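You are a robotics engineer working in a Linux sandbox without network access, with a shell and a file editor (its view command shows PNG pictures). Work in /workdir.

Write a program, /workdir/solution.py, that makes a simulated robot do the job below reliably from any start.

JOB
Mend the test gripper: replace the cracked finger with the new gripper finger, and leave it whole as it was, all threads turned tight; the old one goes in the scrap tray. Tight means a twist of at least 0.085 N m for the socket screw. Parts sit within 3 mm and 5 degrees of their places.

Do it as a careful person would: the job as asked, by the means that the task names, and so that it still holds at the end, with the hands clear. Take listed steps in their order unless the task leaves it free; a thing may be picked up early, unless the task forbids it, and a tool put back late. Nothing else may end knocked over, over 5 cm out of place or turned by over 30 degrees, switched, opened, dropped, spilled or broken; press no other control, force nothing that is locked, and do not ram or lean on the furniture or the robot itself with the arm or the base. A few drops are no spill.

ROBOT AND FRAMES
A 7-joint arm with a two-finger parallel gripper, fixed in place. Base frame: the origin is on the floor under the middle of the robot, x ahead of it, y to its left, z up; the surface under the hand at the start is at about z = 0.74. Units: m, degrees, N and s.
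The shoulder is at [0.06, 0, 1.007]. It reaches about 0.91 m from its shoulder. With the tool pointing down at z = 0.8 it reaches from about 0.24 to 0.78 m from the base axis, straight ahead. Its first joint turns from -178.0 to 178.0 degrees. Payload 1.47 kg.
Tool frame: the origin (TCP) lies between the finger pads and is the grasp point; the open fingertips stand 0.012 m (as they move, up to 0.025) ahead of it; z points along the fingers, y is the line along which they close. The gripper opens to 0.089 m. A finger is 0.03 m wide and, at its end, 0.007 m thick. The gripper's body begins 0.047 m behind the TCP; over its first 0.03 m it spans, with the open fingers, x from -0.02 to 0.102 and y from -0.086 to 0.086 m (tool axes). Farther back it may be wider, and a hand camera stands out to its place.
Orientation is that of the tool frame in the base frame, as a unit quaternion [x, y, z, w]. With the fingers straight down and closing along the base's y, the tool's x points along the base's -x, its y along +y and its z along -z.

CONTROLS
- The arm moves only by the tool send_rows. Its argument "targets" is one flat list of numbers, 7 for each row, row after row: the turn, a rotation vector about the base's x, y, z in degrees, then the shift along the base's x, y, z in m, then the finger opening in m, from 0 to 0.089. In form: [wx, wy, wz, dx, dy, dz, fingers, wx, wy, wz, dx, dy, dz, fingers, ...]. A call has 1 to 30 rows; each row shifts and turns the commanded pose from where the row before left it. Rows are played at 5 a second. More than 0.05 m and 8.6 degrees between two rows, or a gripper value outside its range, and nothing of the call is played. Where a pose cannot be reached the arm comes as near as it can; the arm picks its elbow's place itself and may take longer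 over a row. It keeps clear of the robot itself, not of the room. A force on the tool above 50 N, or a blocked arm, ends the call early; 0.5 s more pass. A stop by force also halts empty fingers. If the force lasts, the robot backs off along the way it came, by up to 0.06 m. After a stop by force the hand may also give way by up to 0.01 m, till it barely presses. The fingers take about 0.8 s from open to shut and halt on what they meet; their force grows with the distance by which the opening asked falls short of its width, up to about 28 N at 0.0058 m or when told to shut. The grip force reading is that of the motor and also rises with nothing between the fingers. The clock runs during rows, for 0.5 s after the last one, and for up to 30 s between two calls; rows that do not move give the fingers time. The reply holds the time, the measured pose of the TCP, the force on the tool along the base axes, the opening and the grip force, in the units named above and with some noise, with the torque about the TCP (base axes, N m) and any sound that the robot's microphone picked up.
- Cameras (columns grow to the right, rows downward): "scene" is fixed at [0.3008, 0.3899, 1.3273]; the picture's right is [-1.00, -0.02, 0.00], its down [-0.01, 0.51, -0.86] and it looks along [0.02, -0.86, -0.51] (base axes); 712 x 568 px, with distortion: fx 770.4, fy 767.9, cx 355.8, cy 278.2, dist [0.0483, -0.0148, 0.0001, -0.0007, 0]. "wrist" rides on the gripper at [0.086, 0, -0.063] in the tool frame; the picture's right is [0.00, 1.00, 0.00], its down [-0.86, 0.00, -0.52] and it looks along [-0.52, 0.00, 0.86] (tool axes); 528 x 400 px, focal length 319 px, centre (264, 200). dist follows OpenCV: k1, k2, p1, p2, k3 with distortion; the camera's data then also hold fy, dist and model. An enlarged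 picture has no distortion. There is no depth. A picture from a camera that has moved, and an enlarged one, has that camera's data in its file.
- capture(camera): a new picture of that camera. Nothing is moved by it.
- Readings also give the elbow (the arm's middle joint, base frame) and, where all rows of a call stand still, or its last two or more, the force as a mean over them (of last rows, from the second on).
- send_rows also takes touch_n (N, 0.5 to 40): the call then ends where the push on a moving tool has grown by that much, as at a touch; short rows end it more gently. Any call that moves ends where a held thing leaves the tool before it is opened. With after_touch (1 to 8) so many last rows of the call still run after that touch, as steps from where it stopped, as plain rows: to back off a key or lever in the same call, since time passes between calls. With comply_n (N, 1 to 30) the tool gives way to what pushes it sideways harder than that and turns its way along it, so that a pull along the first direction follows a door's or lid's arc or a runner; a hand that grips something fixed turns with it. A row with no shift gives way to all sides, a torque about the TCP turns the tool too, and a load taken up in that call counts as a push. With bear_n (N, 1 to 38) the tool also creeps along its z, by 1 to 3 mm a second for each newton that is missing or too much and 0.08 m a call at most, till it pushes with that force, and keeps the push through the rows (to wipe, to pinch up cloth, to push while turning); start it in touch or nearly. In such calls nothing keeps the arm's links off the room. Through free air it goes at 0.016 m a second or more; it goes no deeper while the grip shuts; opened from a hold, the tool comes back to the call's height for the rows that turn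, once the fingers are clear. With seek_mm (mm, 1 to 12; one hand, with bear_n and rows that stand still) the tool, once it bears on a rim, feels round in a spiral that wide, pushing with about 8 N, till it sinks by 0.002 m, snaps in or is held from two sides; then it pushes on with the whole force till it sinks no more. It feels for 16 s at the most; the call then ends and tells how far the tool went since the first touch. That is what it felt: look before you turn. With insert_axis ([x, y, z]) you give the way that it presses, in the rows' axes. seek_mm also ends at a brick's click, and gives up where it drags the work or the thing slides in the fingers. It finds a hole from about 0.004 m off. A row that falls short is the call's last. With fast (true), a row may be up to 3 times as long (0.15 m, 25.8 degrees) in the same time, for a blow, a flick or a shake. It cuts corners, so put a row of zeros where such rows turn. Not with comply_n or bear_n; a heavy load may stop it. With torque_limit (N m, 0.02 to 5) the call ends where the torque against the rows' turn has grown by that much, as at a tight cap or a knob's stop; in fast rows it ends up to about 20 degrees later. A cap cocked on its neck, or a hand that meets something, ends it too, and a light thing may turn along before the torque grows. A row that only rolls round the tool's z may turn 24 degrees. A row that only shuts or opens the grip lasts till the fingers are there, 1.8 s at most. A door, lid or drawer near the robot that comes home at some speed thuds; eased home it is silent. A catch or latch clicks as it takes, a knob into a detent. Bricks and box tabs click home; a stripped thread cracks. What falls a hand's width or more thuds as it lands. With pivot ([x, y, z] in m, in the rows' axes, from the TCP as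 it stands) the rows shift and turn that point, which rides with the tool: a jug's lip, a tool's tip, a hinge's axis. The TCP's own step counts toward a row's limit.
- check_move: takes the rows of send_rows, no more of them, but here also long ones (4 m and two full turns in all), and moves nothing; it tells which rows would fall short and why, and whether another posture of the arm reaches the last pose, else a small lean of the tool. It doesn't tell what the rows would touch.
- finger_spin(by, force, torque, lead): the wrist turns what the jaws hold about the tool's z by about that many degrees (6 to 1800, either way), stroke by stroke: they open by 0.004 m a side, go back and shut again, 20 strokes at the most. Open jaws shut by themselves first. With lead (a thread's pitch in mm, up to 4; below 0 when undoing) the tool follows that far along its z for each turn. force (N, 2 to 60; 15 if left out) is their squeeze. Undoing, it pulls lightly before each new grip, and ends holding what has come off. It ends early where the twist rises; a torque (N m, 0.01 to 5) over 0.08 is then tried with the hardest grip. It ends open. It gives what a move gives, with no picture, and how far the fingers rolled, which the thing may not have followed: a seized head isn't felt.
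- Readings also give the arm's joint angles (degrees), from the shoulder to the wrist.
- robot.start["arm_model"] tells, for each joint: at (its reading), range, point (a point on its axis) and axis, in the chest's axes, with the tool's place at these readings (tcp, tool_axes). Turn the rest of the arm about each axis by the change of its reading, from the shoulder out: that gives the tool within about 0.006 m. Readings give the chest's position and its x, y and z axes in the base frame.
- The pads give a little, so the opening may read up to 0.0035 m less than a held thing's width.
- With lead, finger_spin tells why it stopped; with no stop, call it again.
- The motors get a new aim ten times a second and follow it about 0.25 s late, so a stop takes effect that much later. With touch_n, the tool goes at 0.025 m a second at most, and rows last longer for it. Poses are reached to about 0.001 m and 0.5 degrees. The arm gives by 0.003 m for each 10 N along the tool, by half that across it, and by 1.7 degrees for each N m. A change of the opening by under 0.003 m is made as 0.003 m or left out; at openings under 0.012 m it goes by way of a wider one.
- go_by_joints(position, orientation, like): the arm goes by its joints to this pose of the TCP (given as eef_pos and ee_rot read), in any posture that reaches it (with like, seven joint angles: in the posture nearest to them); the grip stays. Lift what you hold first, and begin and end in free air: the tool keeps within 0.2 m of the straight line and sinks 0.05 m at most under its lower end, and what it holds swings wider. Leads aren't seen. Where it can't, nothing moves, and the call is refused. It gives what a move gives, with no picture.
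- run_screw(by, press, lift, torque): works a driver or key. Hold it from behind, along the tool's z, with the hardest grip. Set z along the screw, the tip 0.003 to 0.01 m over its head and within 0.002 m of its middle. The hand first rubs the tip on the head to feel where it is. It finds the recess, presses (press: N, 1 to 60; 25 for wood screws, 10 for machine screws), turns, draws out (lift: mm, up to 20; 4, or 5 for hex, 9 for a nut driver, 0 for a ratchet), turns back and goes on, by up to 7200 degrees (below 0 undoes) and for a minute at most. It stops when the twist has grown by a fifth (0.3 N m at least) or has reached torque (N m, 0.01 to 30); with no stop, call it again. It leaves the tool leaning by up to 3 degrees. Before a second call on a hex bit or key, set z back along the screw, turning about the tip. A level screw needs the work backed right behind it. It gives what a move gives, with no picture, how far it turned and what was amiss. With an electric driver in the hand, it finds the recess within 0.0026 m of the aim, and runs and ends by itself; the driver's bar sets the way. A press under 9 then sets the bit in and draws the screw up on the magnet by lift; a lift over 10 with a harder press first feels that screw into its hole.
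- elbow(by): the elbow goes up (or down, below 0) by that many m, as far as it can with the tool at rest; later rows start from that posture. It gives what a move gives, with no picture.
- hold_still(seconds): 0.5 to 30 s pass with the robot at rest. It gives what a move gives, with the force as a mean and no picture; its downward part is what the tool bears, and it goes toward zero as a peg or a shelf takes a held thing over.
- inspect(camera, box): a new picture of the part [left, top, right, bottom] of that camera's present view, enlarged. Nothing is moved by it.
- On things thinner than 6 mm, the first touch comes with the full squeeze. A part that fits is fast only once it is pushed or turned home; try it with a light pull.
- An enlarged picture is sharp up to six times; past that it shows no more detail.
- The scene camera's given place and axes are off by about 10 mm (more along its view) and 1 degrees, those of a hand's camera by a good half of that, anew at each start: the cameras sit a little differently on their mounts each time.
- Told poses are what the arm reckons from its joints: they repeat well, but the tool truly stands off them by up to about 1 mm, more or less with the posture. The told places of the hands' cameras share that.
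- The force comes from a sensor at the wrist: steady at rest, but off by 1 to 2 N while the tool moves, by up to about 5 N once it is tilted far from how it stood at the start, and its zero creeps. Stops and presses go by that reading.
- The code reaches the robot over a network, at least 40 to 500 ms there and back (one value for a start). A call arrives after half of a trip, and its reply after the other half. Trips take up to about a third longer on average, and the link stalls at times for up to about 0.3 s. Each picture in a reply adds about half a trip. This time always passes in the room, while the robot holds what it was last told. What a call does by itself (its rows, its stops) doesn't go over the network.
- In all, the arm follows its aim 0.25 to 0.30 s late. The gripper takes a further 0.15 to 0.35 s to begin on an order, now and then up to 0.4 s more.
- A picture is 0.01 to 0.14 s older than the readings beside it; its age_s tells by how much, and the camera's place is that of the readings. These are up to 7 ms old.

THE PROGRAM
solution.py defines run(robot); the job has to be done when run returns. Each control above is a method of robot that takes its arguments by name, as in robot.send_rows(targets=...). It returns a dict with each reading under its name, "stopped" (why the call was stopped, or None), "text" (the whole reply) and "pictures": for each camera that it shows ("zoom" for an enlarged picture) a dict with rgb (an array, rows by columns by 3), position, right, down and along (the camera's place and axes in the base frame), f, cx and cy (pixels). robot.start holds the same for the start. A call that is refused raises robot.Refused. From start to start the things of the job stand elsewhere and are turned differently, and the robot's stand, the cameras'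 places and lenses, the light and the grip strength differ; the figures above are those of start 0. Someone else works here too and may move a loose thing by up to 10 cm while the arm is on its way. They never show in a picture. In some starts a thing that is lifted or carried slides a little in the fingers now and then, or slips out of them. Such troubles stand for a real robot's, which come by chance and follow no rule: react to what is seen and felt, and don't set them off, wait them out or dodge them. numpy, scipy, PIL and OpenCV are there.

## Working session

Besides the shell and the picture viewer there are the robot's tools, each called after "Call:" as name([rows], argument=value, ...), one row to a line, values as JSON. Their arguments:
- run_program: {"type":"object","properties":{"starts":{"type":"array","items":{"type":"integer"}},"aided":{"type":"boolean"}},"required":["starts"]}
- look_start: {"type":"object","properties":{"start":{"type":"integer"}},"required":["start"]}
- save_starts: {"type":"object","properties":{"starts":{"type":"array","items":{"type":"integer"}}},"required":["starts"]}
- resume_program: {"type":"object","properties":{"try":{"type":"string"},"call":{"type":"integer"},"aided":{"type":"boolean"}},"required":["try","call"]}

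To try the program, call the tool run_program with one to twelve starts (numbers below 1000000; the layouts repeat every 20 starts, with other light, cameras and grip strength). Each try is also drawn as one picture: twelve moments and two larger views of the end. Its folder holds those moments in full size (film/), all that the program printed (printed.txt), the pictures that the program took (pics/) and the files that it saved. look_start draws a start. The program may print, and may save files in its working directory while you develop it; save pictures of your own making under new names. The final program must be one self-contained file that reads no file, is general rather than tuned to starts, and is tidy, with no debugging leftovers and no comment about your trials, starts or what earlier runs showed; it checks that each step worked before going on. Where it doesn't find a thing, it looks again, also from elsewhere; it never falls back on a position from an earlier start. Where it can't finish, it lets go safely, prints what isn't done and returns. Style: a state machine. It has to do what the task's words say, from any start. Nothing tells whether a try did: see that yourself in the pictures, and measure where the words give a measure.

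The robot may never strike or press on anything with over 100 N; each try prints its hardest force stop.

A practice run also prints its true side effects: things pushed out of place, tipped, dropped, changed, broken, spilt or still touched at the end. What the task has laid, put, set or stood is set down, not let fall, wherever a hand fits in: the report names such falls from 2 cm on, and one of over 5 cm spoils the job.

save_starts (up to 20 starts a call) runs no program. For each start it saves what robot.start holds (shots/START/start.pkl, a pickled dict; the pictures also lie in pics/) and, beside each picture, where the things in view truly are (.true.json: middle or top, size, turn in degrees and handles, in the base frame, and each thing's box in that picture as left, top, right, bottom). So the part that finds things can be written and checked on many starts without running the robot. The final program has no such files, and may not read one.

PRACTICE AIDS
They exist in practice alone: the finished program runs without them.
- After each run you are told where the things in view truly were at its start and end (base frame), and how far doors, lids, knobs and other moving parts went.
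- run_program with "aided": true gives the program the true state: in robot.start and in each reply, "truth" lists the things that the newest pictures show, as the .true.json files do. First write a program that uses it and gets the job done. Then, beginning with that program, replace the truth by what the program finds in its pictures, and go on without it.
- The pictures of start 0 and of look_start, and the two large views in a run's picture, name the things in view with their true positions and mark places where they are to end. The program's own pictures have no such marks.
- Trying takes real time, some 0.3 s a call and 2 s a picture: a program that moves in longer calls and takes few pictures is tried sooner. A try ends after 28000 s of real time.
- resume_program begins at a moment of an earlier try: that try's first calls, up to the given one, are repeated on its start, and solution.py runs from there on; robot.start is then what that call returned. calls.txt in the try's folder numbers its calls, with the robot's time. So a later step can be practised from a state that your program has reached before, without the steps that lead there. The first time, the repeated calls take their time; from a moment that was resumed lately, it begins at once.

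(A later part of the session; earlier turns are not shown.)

View /workdir/dev/sc0.png

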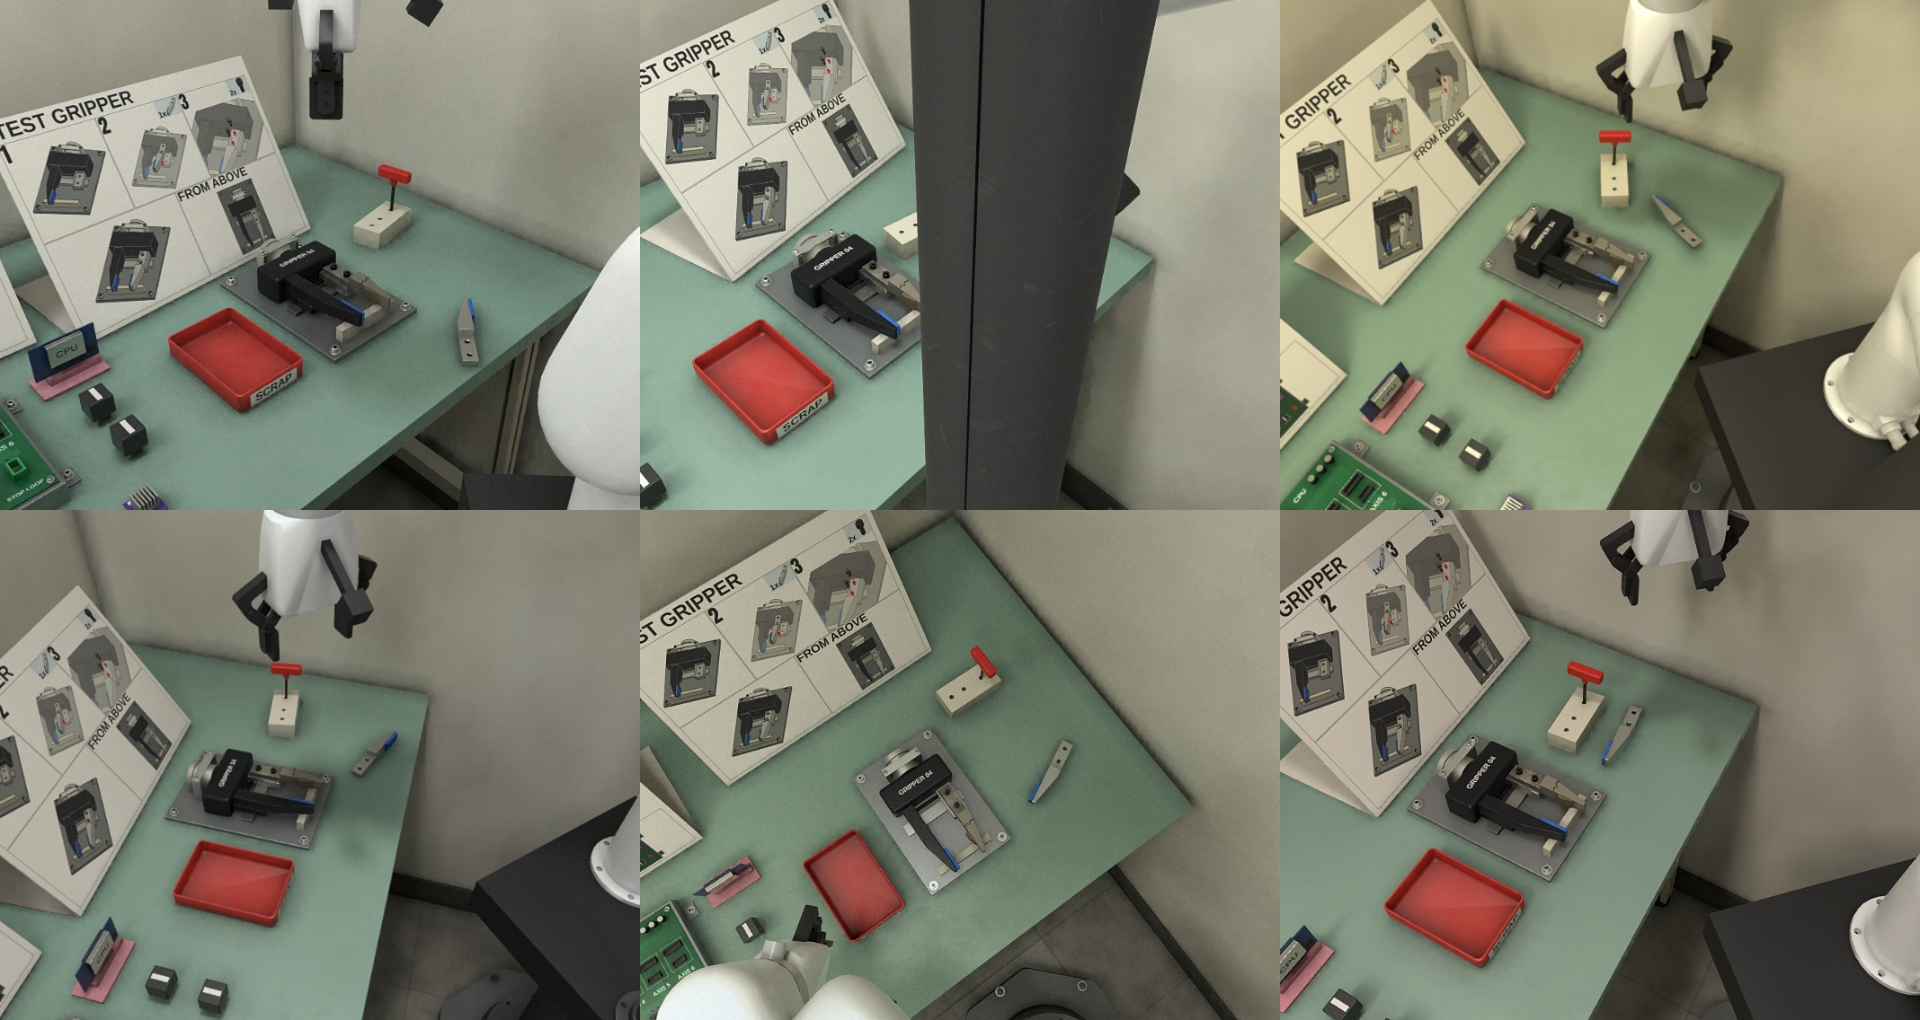

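View /workdir/dev/sc1.png

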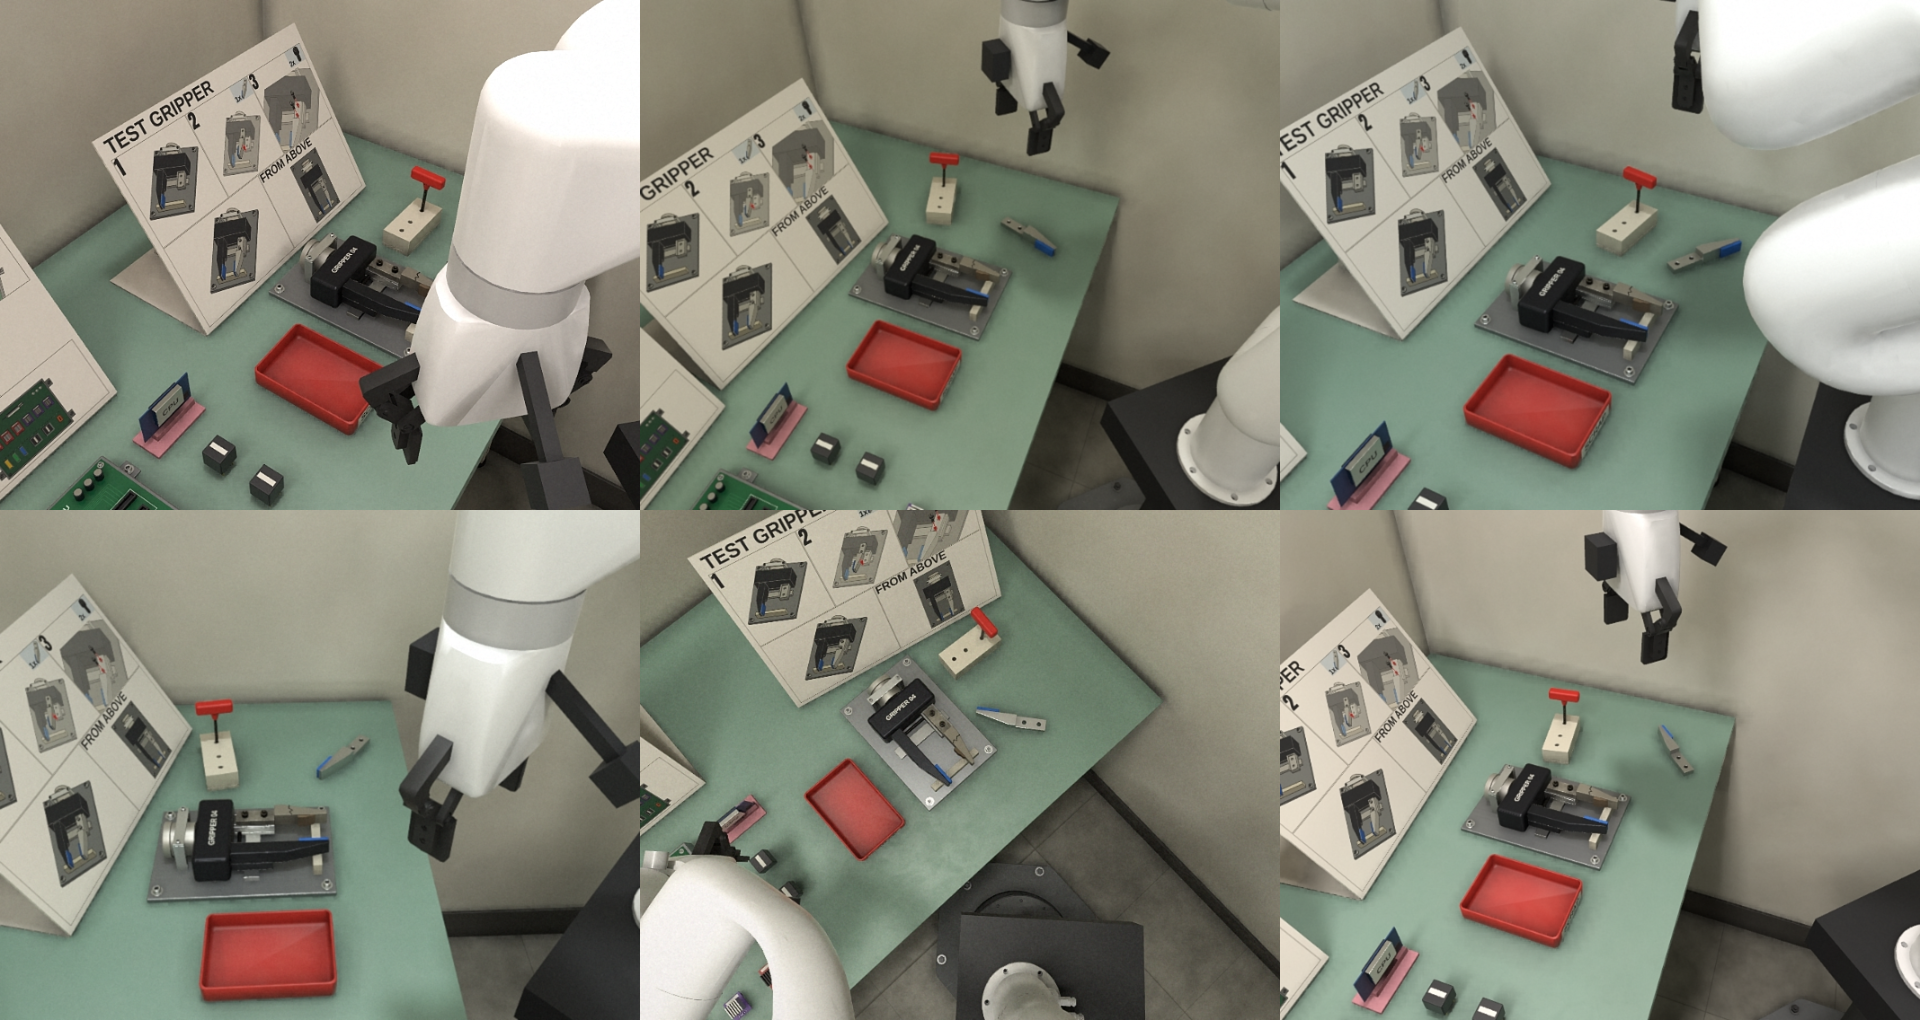

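View /workdir/dev/sc2.png

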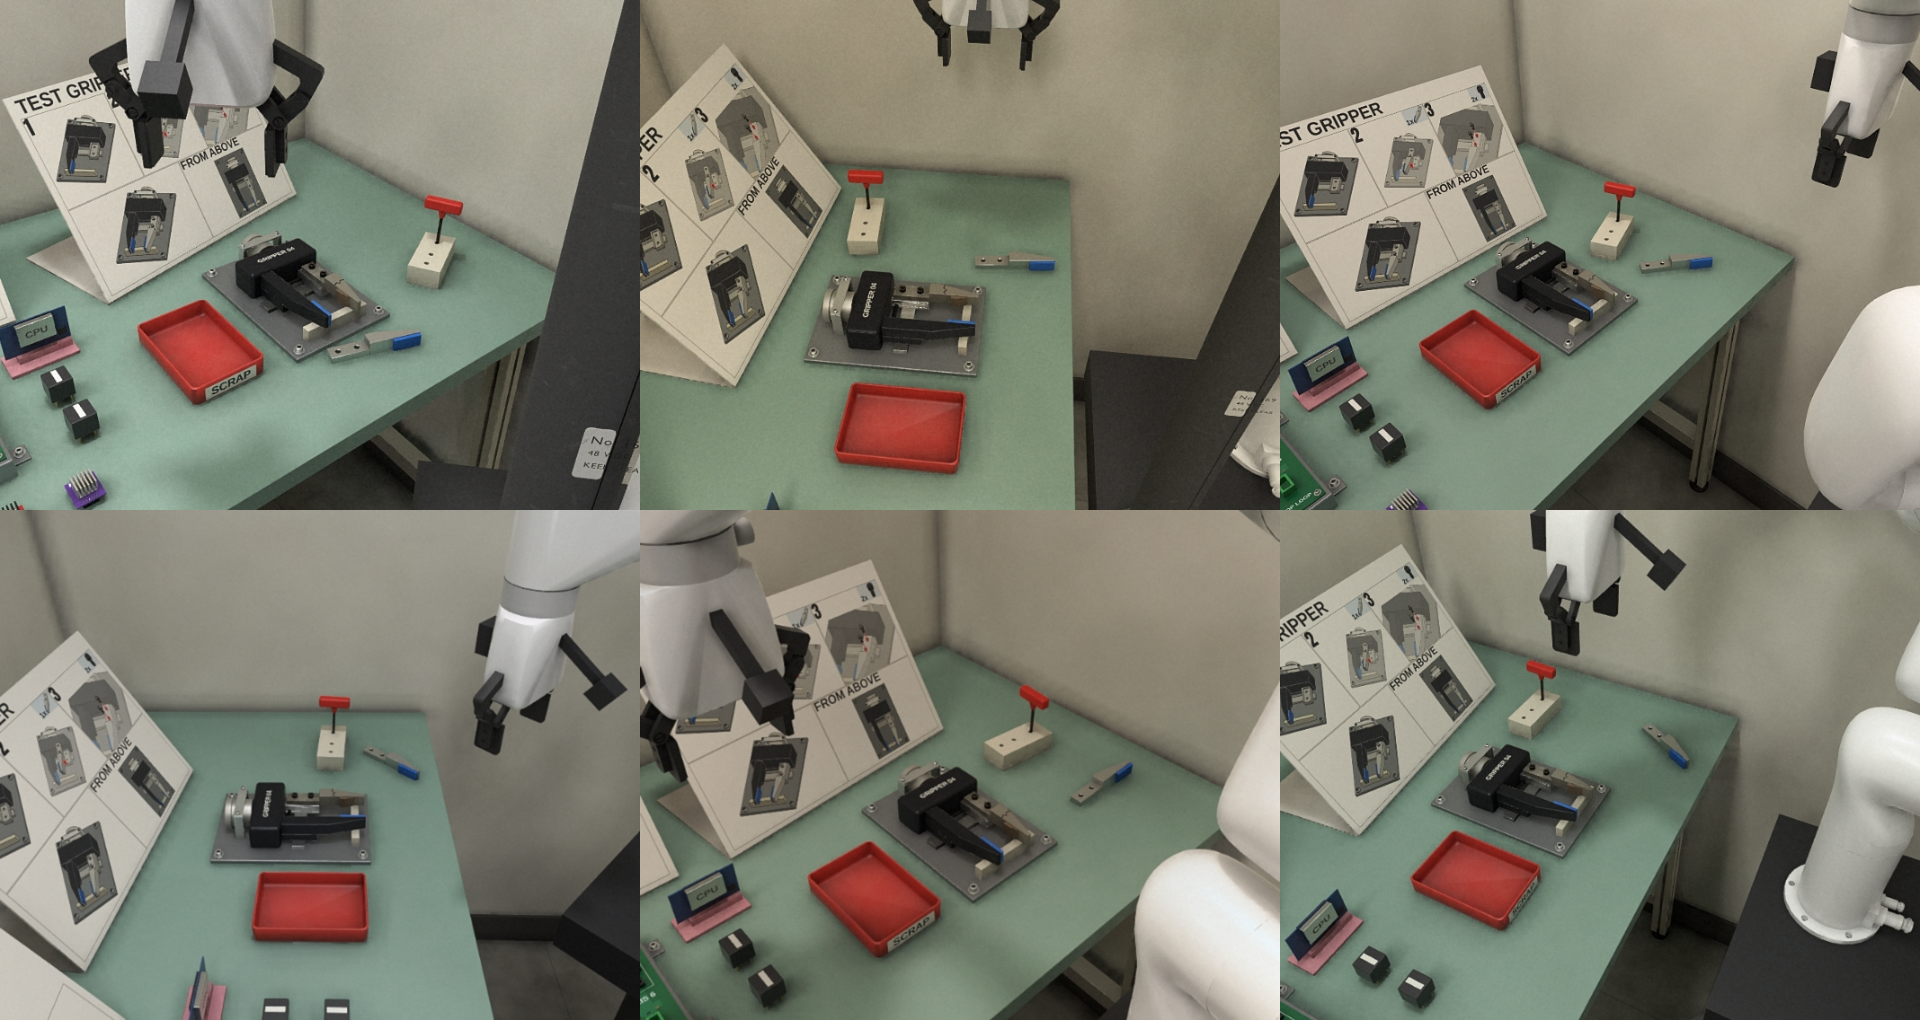

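View /workdir/dev/wr.png

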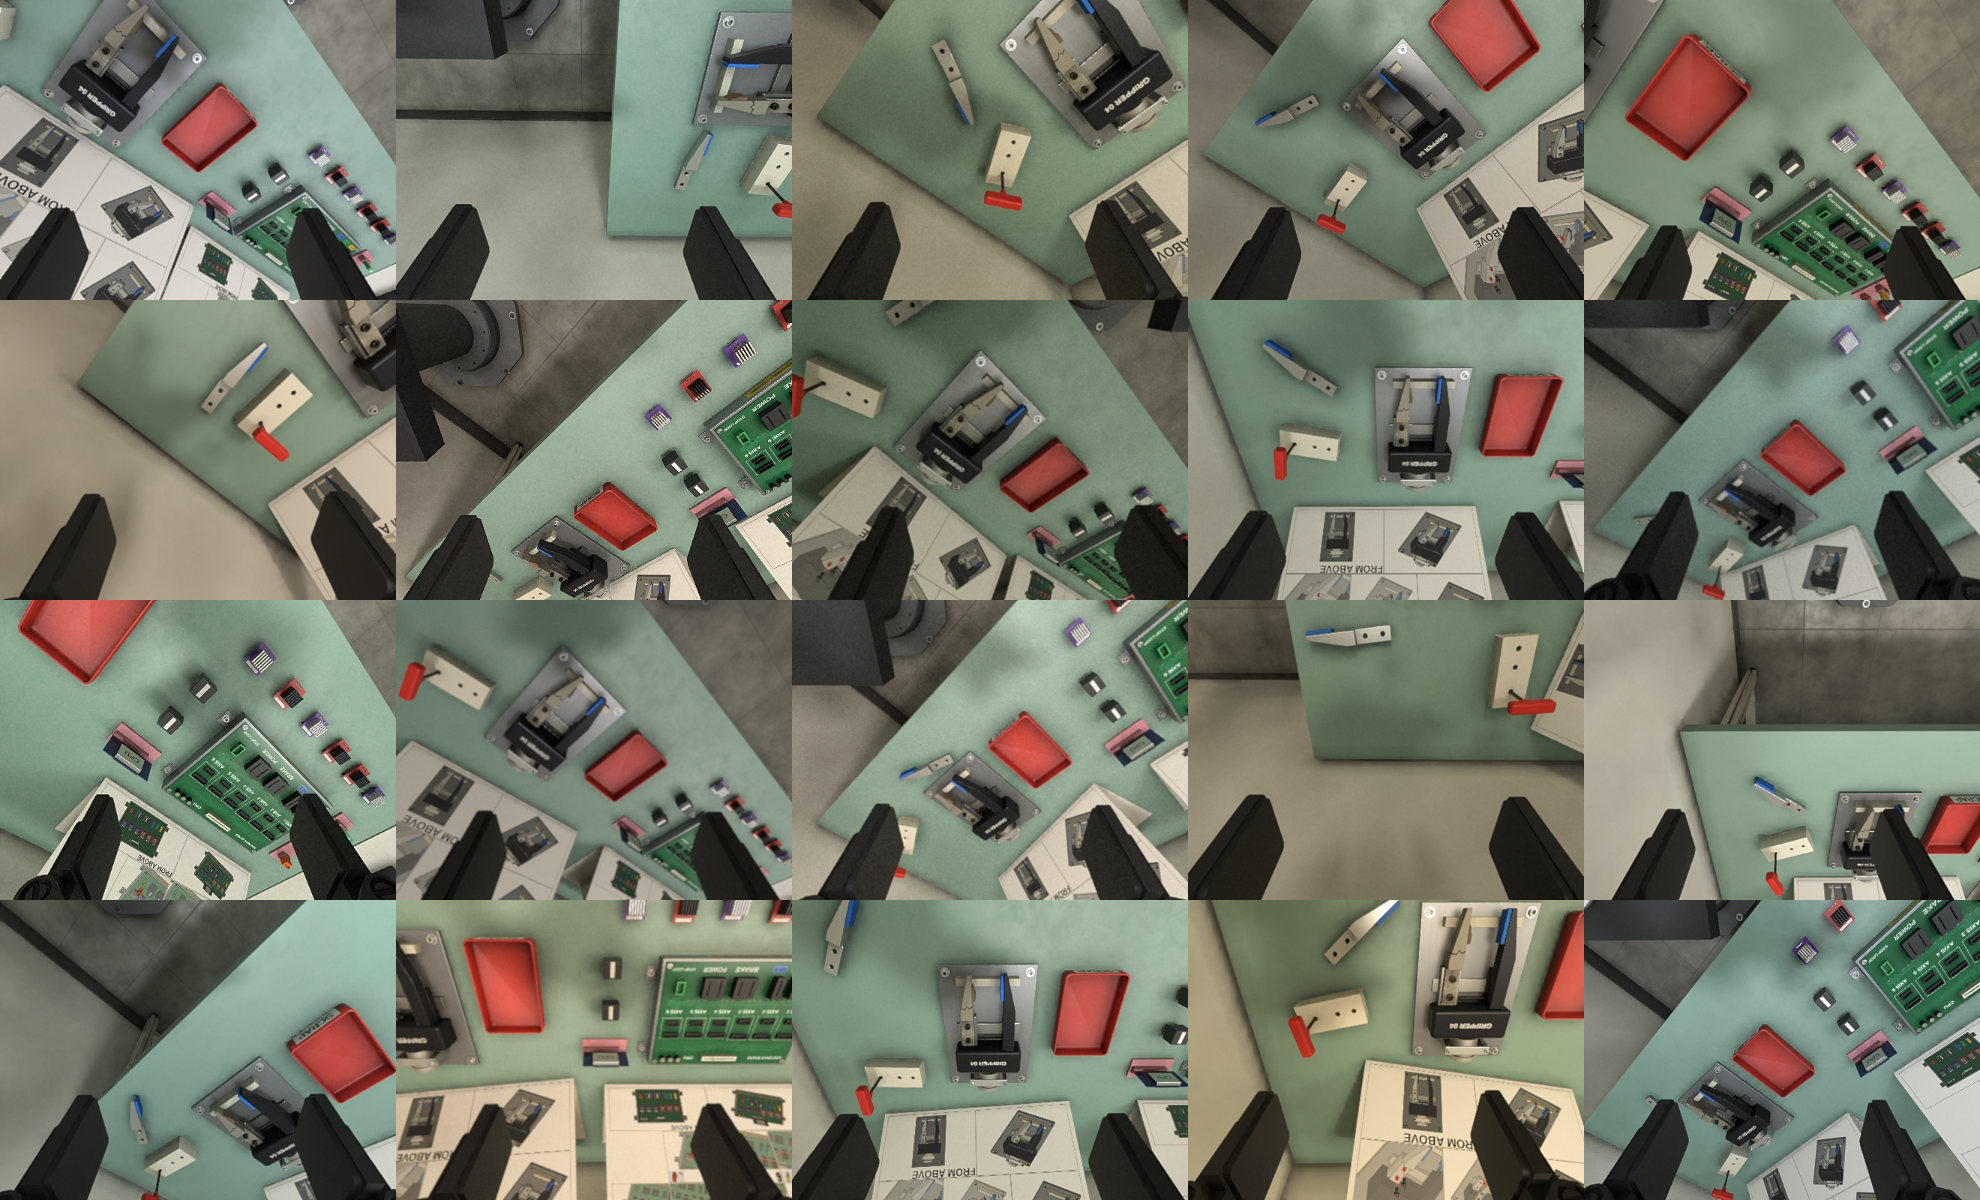

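```bash
cd /workdir; cat > dev/base.py <<'EOF'
import numpy as np, cv2, pickle, time
from scipy.spatial.transform import Rotation as Rot

def down(yaw_deg, pitch_deg=0.0):
    """tool down; yaw = heading of the tool's x; pitch about tool y."""
    a=np.radians(yaw_deg)
    x=np.array([np.cos(a),np.sin(a),0]); z=np.array([0,0,-1.0]); y=np.cross(z,x)
    return np.column_stack([x,y,z])@Rot.from_euler('y',pitch_deg,degrees=True).as_matrix()

class Arm:
    def __init__(s,robot):
        s.r=robot; s.last=robot.start; s.gap=float(min(0.089,robot.start['finger_gap'])); s.n=0
    @property
    def p(s): return np.array(s.last['eef_pos'],float)
    @property
    def R(s): return Rot.from_quat(s.last['ee_rot']).as_matrix()
    def rows(s,rows,**k):
        s.last=s.r.send_rows(targets=[float(v) for r in rows for v in r],**k); return s.last
    def move(s,p=None,R=None,gap=None,step=0.04,turn=8.0,**k):
        p=s.p if p is None else np.array(p,float); R=s.R if R is None else R
        if gap is not None: s.gap=gap
        d=p-s.p; w=Rot.from_matrix(R@s.R.T).as_rotvec(degrees=True)
        n=int(max(1,np.ceil(np.linalg.norm(d)/step),np.ceil(np.linalg.norm(w)/turn)))
        rows=[[*(w/n),*(d/n),s.gap]]*n
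        for i in range(0,n,30):
            s.rows(rows[i:i+30],**k)
            if s.last['stopped']: break
        return s.last
    def shot(s,name,cam='wrist',box=None):
        r=s.r.capture(camera=cam) if box is None else s.r.inspect(camera=cam,box=box)
        pic=list(r['pictures'].values())[0]
        pickle.dump(r,open(name+'.pkl','wb'))
        return r
EOF
cat > dev/ex1.py <<'EOF'
def run(robot):
    a=Arm(robot)
    T={}
    for t in robot.start['truth']: T.setdefault(t['name'],t)
    print(robot.start['truth'])
    r=a.shot('z_leaf','scene',[0,20,230,300]); print(r['text']); print(r.keys(), r['pictures'].keys(), {k:v for k,v in r['pictures']['zoom'].items() if k!='rgb'}, r['pictures']['zoom']['rgb'].shape)
    a.shot('z_fix','scene',[180,230,380,400])
    c=np.array(T['cracked finger']['centre'])
    # camera straight down above the cracked finger
    def campose(target,h,yaw,pitch):
        R=down(yaw,pitch); al=R@np.array([-0.52,0,0.86]); al/=np.linalg.norm(al)
        return np.array(target)-al*h-R@np.array([0.086,0,-0.063]),R
    for i,(tg,h,yaw,pitch) in enumerate([(c+[0.01,0.02,0],0.26,180,31),(c,0.17,180,31),(c+[0.03,0,0],0.16,180,0),(c+[0.03,0,0],0.16,135,0),(c+[0.03,0,0],0.16,90,0),(c+[0.03,0,0],0.16,135,0),(c+[0.03,0,0],0.16,225,0),(c+[0.03,0,0],0.16,270,0)]):
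        p,R=campose(tg,h,yaw,pitch)
        r=a.move(p,R); print(i,p,r['text'], r['pictures'].keys())
        a.shot(f'w{i}')
        a.shot(f'wz{i}','wrist',[132,100,396,300])
    a.move([0.45,-0.1,0.98],down(200))
    for i,(tg,h,yaw,pitch) in enumerate([(T['gripper finger']['centre'],0.17,180,31),(T['gripper finger']['centre'],0.17,180,0)]):
        p,R=campose(tg,h,yaw,pitch)
        a.move(p,R); a.shot(f'n{i}'); a.shot(f'nz{i}','wrist',[132,100,396,300])
    a.move([0.45,-0.15,0.98],down(180))
    for i,(tg,h,yaw,pitch) in enumerate([(T['tool block']['centre'],0.25,180,20),(T['tool block']['centre'],0.25,180,0)]):
        p,R=campose(tg,h,yaw,pitch)
        a.move(p,R); a.shot(f'b{i}'); a.shot(f'bz{i}','wrist',[132,100,396,300])
EOF
cat dev/base.py dev/ex1.py > solution.py
python3 - <<'EOF'
import sys; sys.path.insert(0,'dev')
from base import *
for pit in (0,31):
    R=down(180,pit); print(R@np.array([-0.52,0,0.86]), R@np.array([0.086,0,-0.063]))
EOF
```

```text
[ 5.20000000e-01 -6.36816336e-17 -8.60000000e-01] [-8.60000000e-02  1.05319625e-17  6.30000000e-02]
[ 2.79425194e-03 -3.42197170e-19 -1.00498368e+00] [-4.12689891e-02  5.05399355e-18  9.82948144e-02]
```

Call:
run_program(starts=[17], aided=true)

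```text
start 17: the program ran to its end; ended at 31 s after 40 calls; force stops 0; side effects: none; picture: runs/002_start17/film.png
truly, at the start (base frame, m): gripper finger middle [0.38, -0.199, 0.75], turned -119.0 degrees; socket screw middle [0.539, -0.014, 0.773], turned -90.0 degrees; socket screw middle [0.513, -0.014, 0.773], turned -90.0 degrees; cracked finger middle [0.489, -0.011, 0.778], turned -90.0 degrees; scrap top [0.505, 0.19, 0.744], turned -90.0 degrees; hex key middle [0.624, -0.189, 0.797], turned -91.0 degrees; scrap tray middle [0.505, 0.19, 0.754], turned -90.0 degrees; tool block middle [0.626, -0.163, 0.756], turned -91.0 degrees
truly, at the end (base frame, m): gripper finger middle [0.38, -0.199, 0.75], turned -119.0 degrees; socket screw middle [0.539, -0.014, 0.773], turned -90.0 degrees; socket screw middle [0.513, -0.014, 0.773], turned -90.0 degrees; cracked finger middle [0.489, -0.011, 0.778], turned -90.0 degrees; scrap top [0.505, 0.19, 0.744], turned -90.0 degrees; hex key middle [0.624, -0.189, 0.797], turned -91.0 degrees; tool block middle [0.626, -0.163, 0.756], turned -91.0 degrees; leaflet middle [0.829, -0.002, 0.873], turned -85.0 degrees; scrap tray middle [0.505, 0.19, 0.754], turned -90.0 degrees
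ee_rot: [0.384, 0.924, 0.001, 0.002]
ft_force: [0.0, 0.0, -0.2]
wrist_torque: [0.0, 0.0, 0.01]
finger_gap: 0.0888
grip_force: 0.0
joint angles: [104.5, -33.0, -101.2, 125.7, -40.9, 54.7, -107.2]
elbow: [0.1521, -0.15, 1.2472]
joints allow a turn about the tool's z of: [310.0, -80.0]
chest position: [-0.0, 0.0002, 1.007]
chest axes: [[1.0, 0.0, -0.0001], [0.0, 1.0, 0.0], [0.0001, 0.0, 1.0]] dict_keys([])
4 [ 0.519      -0.01421291  0.85191712] t: 10.5
eef_pos: [0.5186, -0.0142, 0.8509]
ee_rot: [0.705, 0.709, 0.0, 0.001]
ft_force: [-0.2, 0.2, 0.1]
wrist_torque: [-0.02, -0.03, 0.0]
finger_gap: 0.0888
grip_force: 0.0
joint angles: [108.0, -24.0, -106.8, 127.3, -30.8, 49.8, -69.5]
elbow: [0.1491, -0.1108, 1.2688]
joints allow a turn about the tool's z of: [260.0, -120.0]
chest position: [-0.0001, 0.0002, 1.007]
chest axes: [[1.0, 0.0, 0.0], [0.0, 1.0, 0.0], [0.0, 0.0, 1.0]] dict_keys([])
5 [ 0.52127187 -0.01327187  0.85191712] t: 12.8
eef_pos: [0.5205, -0.0124, 0.8523]
ee_rot: [0.383, 0.924, 0.0, 0.001]
ft_force: [0.0, -0.2, 0.0]
wrist_torque: [0.02, 0.01, 0.0]
finger_gap: 0.0888
grip_force: 0.1
joint angles: [104.6, -32.4, -101.1, 125.8, -40.3, 54.7, -107.4]
elbow: [0.152, -0.1471, 1.2489]
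joints allow a turn about the tool's z of: [310.0, -80.0]
chest position: [-0.0001, 0.0002, 1.007]
chest axes: [[1.0, 0.0, 0.0], [0.0, 1.0, 0.0], [0.0, 0.0, 1.0]] dict_keys([])
6 [ 0.52127187 -0.00872813  0.85191712] t: 16.6
eef_pos: [0.5209, -0.011, 0.8505]
ee_rot: [-0.379, 0.926, 0.002, -0.001]
ft_force: [-0.1, -0.1, 0.2]
wrist_torque: [0.0, -0.01, 0.01]
finger_gap: 0.0888
grip_force: 0.0
joint angles: [108.7, -98.0, -72.4, 121.0, -87.6, 109.2, -175.6]
elbow: [0.201, -0.2611, 0.9822]
joints allow a turn about the tool's z of: [350.0, 0.0]
chest position: [-0.0001, 0.0002, 1.007]
chest axes: [[1.0, 0.0, 0.0], [0.0, 1.0, 0.0], [0.0, 0.0, 1.0]] dict_keys([])
7 [ 0.519      -0.00778709  0.85191712] t: 17.9
eef_pos: [0.5208, -0.0106, 0.8506]
ee_rot: [-0.379, 0.926, 0.0, -0.002]
ft_force: [-0.1, 0.1, 0.0]
wrist_torque: [-0.01, -0.01, 0.01]
finger_gap: 0.0888
grip_force: 0.0
joint angles: [108.8, -97.8, -72.4, 121.0, -87.6, 109.2, -175.5]
elbow: [0.2021, -0.2608, 0.9831]
out of reach, approached as far as the arm can: row 1 (row 1: joint 7 at its end (1 is at the shoulder); short by 0.003 m and 8.0 degrees)
joints allow a turn about the tool's z of: [350.0, 0.0]
chest position: [-0.0001, 0.0002, 1.007]
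chest axes: [[1.0, 0.0, 0.0], [0.0, 1.0, 0.0], [0.0, 0.0, 1.0]] dict_keys([])
```

```bash
cd /workdir; ls runs/002_start17 runs/002_start17/pics; head -c 3500 runs/002_start17/printed.txt | tail -c 2000; head -20 runs/002_start17/calls.txt
```

```text
runs/002_start17:
b0.pkl
b1.pkl
bz0.pkl
bz1.pkl
calls.txt
film
film.png
n0.pkl
n1.pkl
nz0.pkl
nz1.pkl
pics
printed.txt
solution.py
w0.pkl
w1.pkl
w2.pkl
w3.pkl
w4.pkl
w5.pkl
w6.pkl
w7.pkl
wz0.pkl
wz1.pkl
wz2.pkl
wz3.pkl
wz4.pkl
wz5.pkl
wz6.pkl
wz7.pkl
z_fix.pkl
z_leaf.pkl

runs/002_start17/pics:
000_scene.json
000_scene.png
000_wrist.json
000_wrist.png
001_zoom.json
001_zoom.png
002_zoom.json
002_zoom.png
004_wrist.json
004_wrist.png
005_zoom.json
005_zoom.png
007_wrist.json
007_wrist.png
008_zoom.json
008_zoom.png
011_wrist.json
011_wrist.png
012_zoom.json
012_zoom.png
014_wrist.json
014_wrist.png
015_zoom.json
015_zoom.png
017_wrist.json
017_wrist.png
018_zoom.json
018_zoom.png
021_wrist.json
021_wrist.png
022_zoom.json
022_zoom.png
024_wrist.json
024_wrist.png
025_zoom.json
025_zoom.png
028_wrist.json
028_wrist.png
029_zoom.json
029_zoom.png
032_wrist.json
032_wrist.png
033_zoom.json
033_zoom.png
036_wrist.json
036_wrist.png
037_zoom.json
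037_zoom.png
040_wrist.json
040_wrist.png
041_zoom.json
041_zoom.png
044_wrist.json
044_wrist.png
045_zoom.json
045_zoom.png
y': 526.1, 'age_s': 0.106} (571, 712, 3)
0 [0.53954609 0.009      0.93970418] t: 2.2
eef_pos: [0.5399, 0.0087, 0.9393]
ee_rot: [0.001, 0.964, 0.0, -0.266]
ft_force: [0.1, -0.3, -0.5]
wrist_torque: [0.04, 0.04, 0.0]
finger_gap: 0.0888
grip_force: 0.0
joint angles: [138.4, -50.3, -111.3, 77.5, -33.0, 110.1, -153.3]
elbow: [0.27, -0.121, 1.179]
joints allow a turn about the tool's z of: [350.0, -40.0]
chest position: [-0.0, 0.0002, 1.007]
chest axes: [[1.0, 0.0001, 0.0], [-0.0001, 1.0, 0.0], [0.0, 0.0, 1.0]] dict_keys([])
1 [ 0.52979632 -0.011       0.84970453] t: 3.9
eef_pos: [0.5293, -0.0109, 0.8498]
ee_rot: [0.0, 0.963, 0.0, -0.269]
ft_force: [-0.3, 0.0, -0.3]
wrist_torque: [0.02, 0.0, 0.03]
finger_gap: 0.0888
grip_force: 0.0
joint angles: [134.0, -54.5, -114.6, 87.9, -37.4, 99.5, -153.7]
elbow: [0.2691, -0.1469, 1.1589]
joints allow a turn about the tool's z of: [350.0, -30.0]
chest position: [-0.0001, 0.0002, 1.007]
chest axes: [[1.0, 0.0, 0.0], [0.0, 1.0, 0.0], [0.0, 0.0, 1.0]] dict_keys([])
2 [ 0.52221291 -0.011       0.85191712] t: 5.8
eef_pos: [0.5218, -0.0109, 0.8524]
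ee_rot: [0.0, 1.0, -0.002, -0.001]
ft_force: [0.1, -0.1, 0.2]
wrist_torque: [0.02, 0.02, 0.0]
finger_gap: 0.0888
grip_force: 0.0
joint angles: [103.4, -41.4, -96.9, 124.4, -49.0, 61.0, -146.6]
elbow: [0.1569, -0.1809, 1.2229]
joints allow a turn about the tool's z of: [350.0, -40.0]
chest position: [-0.0001, 0.0002, 1.007]
chest axes: [[1.0, 0.0, 0.0], [0.0, 1.0, 0.0], [0.0, 0.0, 1.0]] dict_keys([])
3 [ 0.52127187 -0.01327187  0.85191712] t: 8.2
eef_pos: [0.5217, -0.0138, 0.8518]
ee_rot: [0.384, 0.924, 0.001, 0.002]
ft_force: [0.0, 0.0, -0.2]
wrist_torque: [0.0, 0.0, 0.01]
finger_gap: 0.0888
grip_force: 0.0
joint angles: [104.5, -33.0, -101.2, 125.7, -40.9, 54.7, -107.2]
elbow: [0.1521, -0.15, 1.2472]
joints allow a turn about the tool's z of: [310.0, -80.0]
chest position: [-0.0, 0.0002, 1.007]
chest axes: [[1.0, 0.0, -0.0001], [0.0, 1.0, 0.0], [0.0001, 0.0, 1.0]] dict_keys([])
4 [ 0.519      -1 0.1 s inspect
2 0.3 s inspect
3 2.2 s send_rows
4 2.4 s capture
5 2.6 s inspect
6 3.9 s send_rows
7 4.1 s capture
8 4.3 s inspect
9 5.8 s send_rows
10 6.0 s capture
11 6.2 s inspect
12 8.2 s send_rows
13 8.3 s capture
14 8.5 s inspect
15 10.5 s send_rows
16 10.6 s capture
17 10.8 s inspect
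18 12.8 s send_rows
19 12.9 s capture
20 13.1 s inspect
```

View /workdir/runs/002_start17/pics/001_zoom.png

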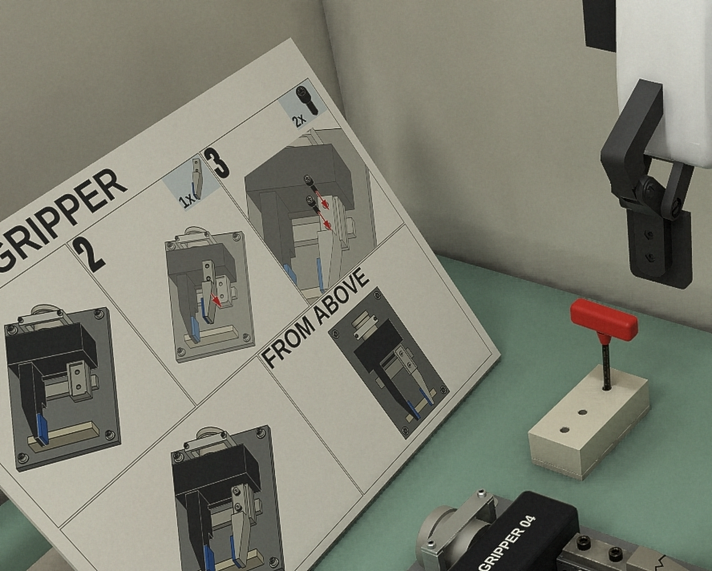

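```bash
cd /workdir; cat > dev/mont.py <<'EOF'
import cv2,sys,numpy as np
def mont(out,files,cols,w=None):
    ims=[cv2.imread(f) if isinstance(f,str) else f for f in files]
    w=w or ims[0].shape[1]; h=int(ims[0].shape[0]*w/ims[0].shape[1])
    ims=[cv2.resize(i,(w,h),interpolation=cv2.INTER_AREA if i.shape[1]>w else cv2.INTER_CUBIC) for i in ims]
    while len(ims)%cols: ims.append(np.zeros_like(ims[0]))
    cv2.imwrite(out,np.vstack([np.hstack(ims[i:i+cols]) for i in range(0,len(ims),cols)]))
if __name__=='__main__':
    mont(sys.argv[1],sys.argv[4:],int(sys.argv[2]),int(sys.argv[3]))
EOF
P=runs/002_start17/pics; python3 dev/mont.py dev/m.png 3 600 $P/004_wrist.png $P/005_zoom.png $P/008_zoom.png $P/012_zoom.png $P/018_zoom.png $P/025_zoom.png $P/033_zoom.png $P/037_zoom.png $P/045_zoom.png; cat $P/005_zoom.json; python3 -c "
import cv2; print(cv2.imread('$P/005_zoom.png').shape)"
```

```text
{"position": [0.4984, 0.0093, 1.0378], "right": [0.0004, 1.0, -0.0021], "down": [1.0, -0.0004, 0.0041], "along": [0.0041, -0.0021, -1.0], "f": 637.9, "cx": 264.0, "cy": 200.0, "age_s": 0.118}(400, 528, 3)
```

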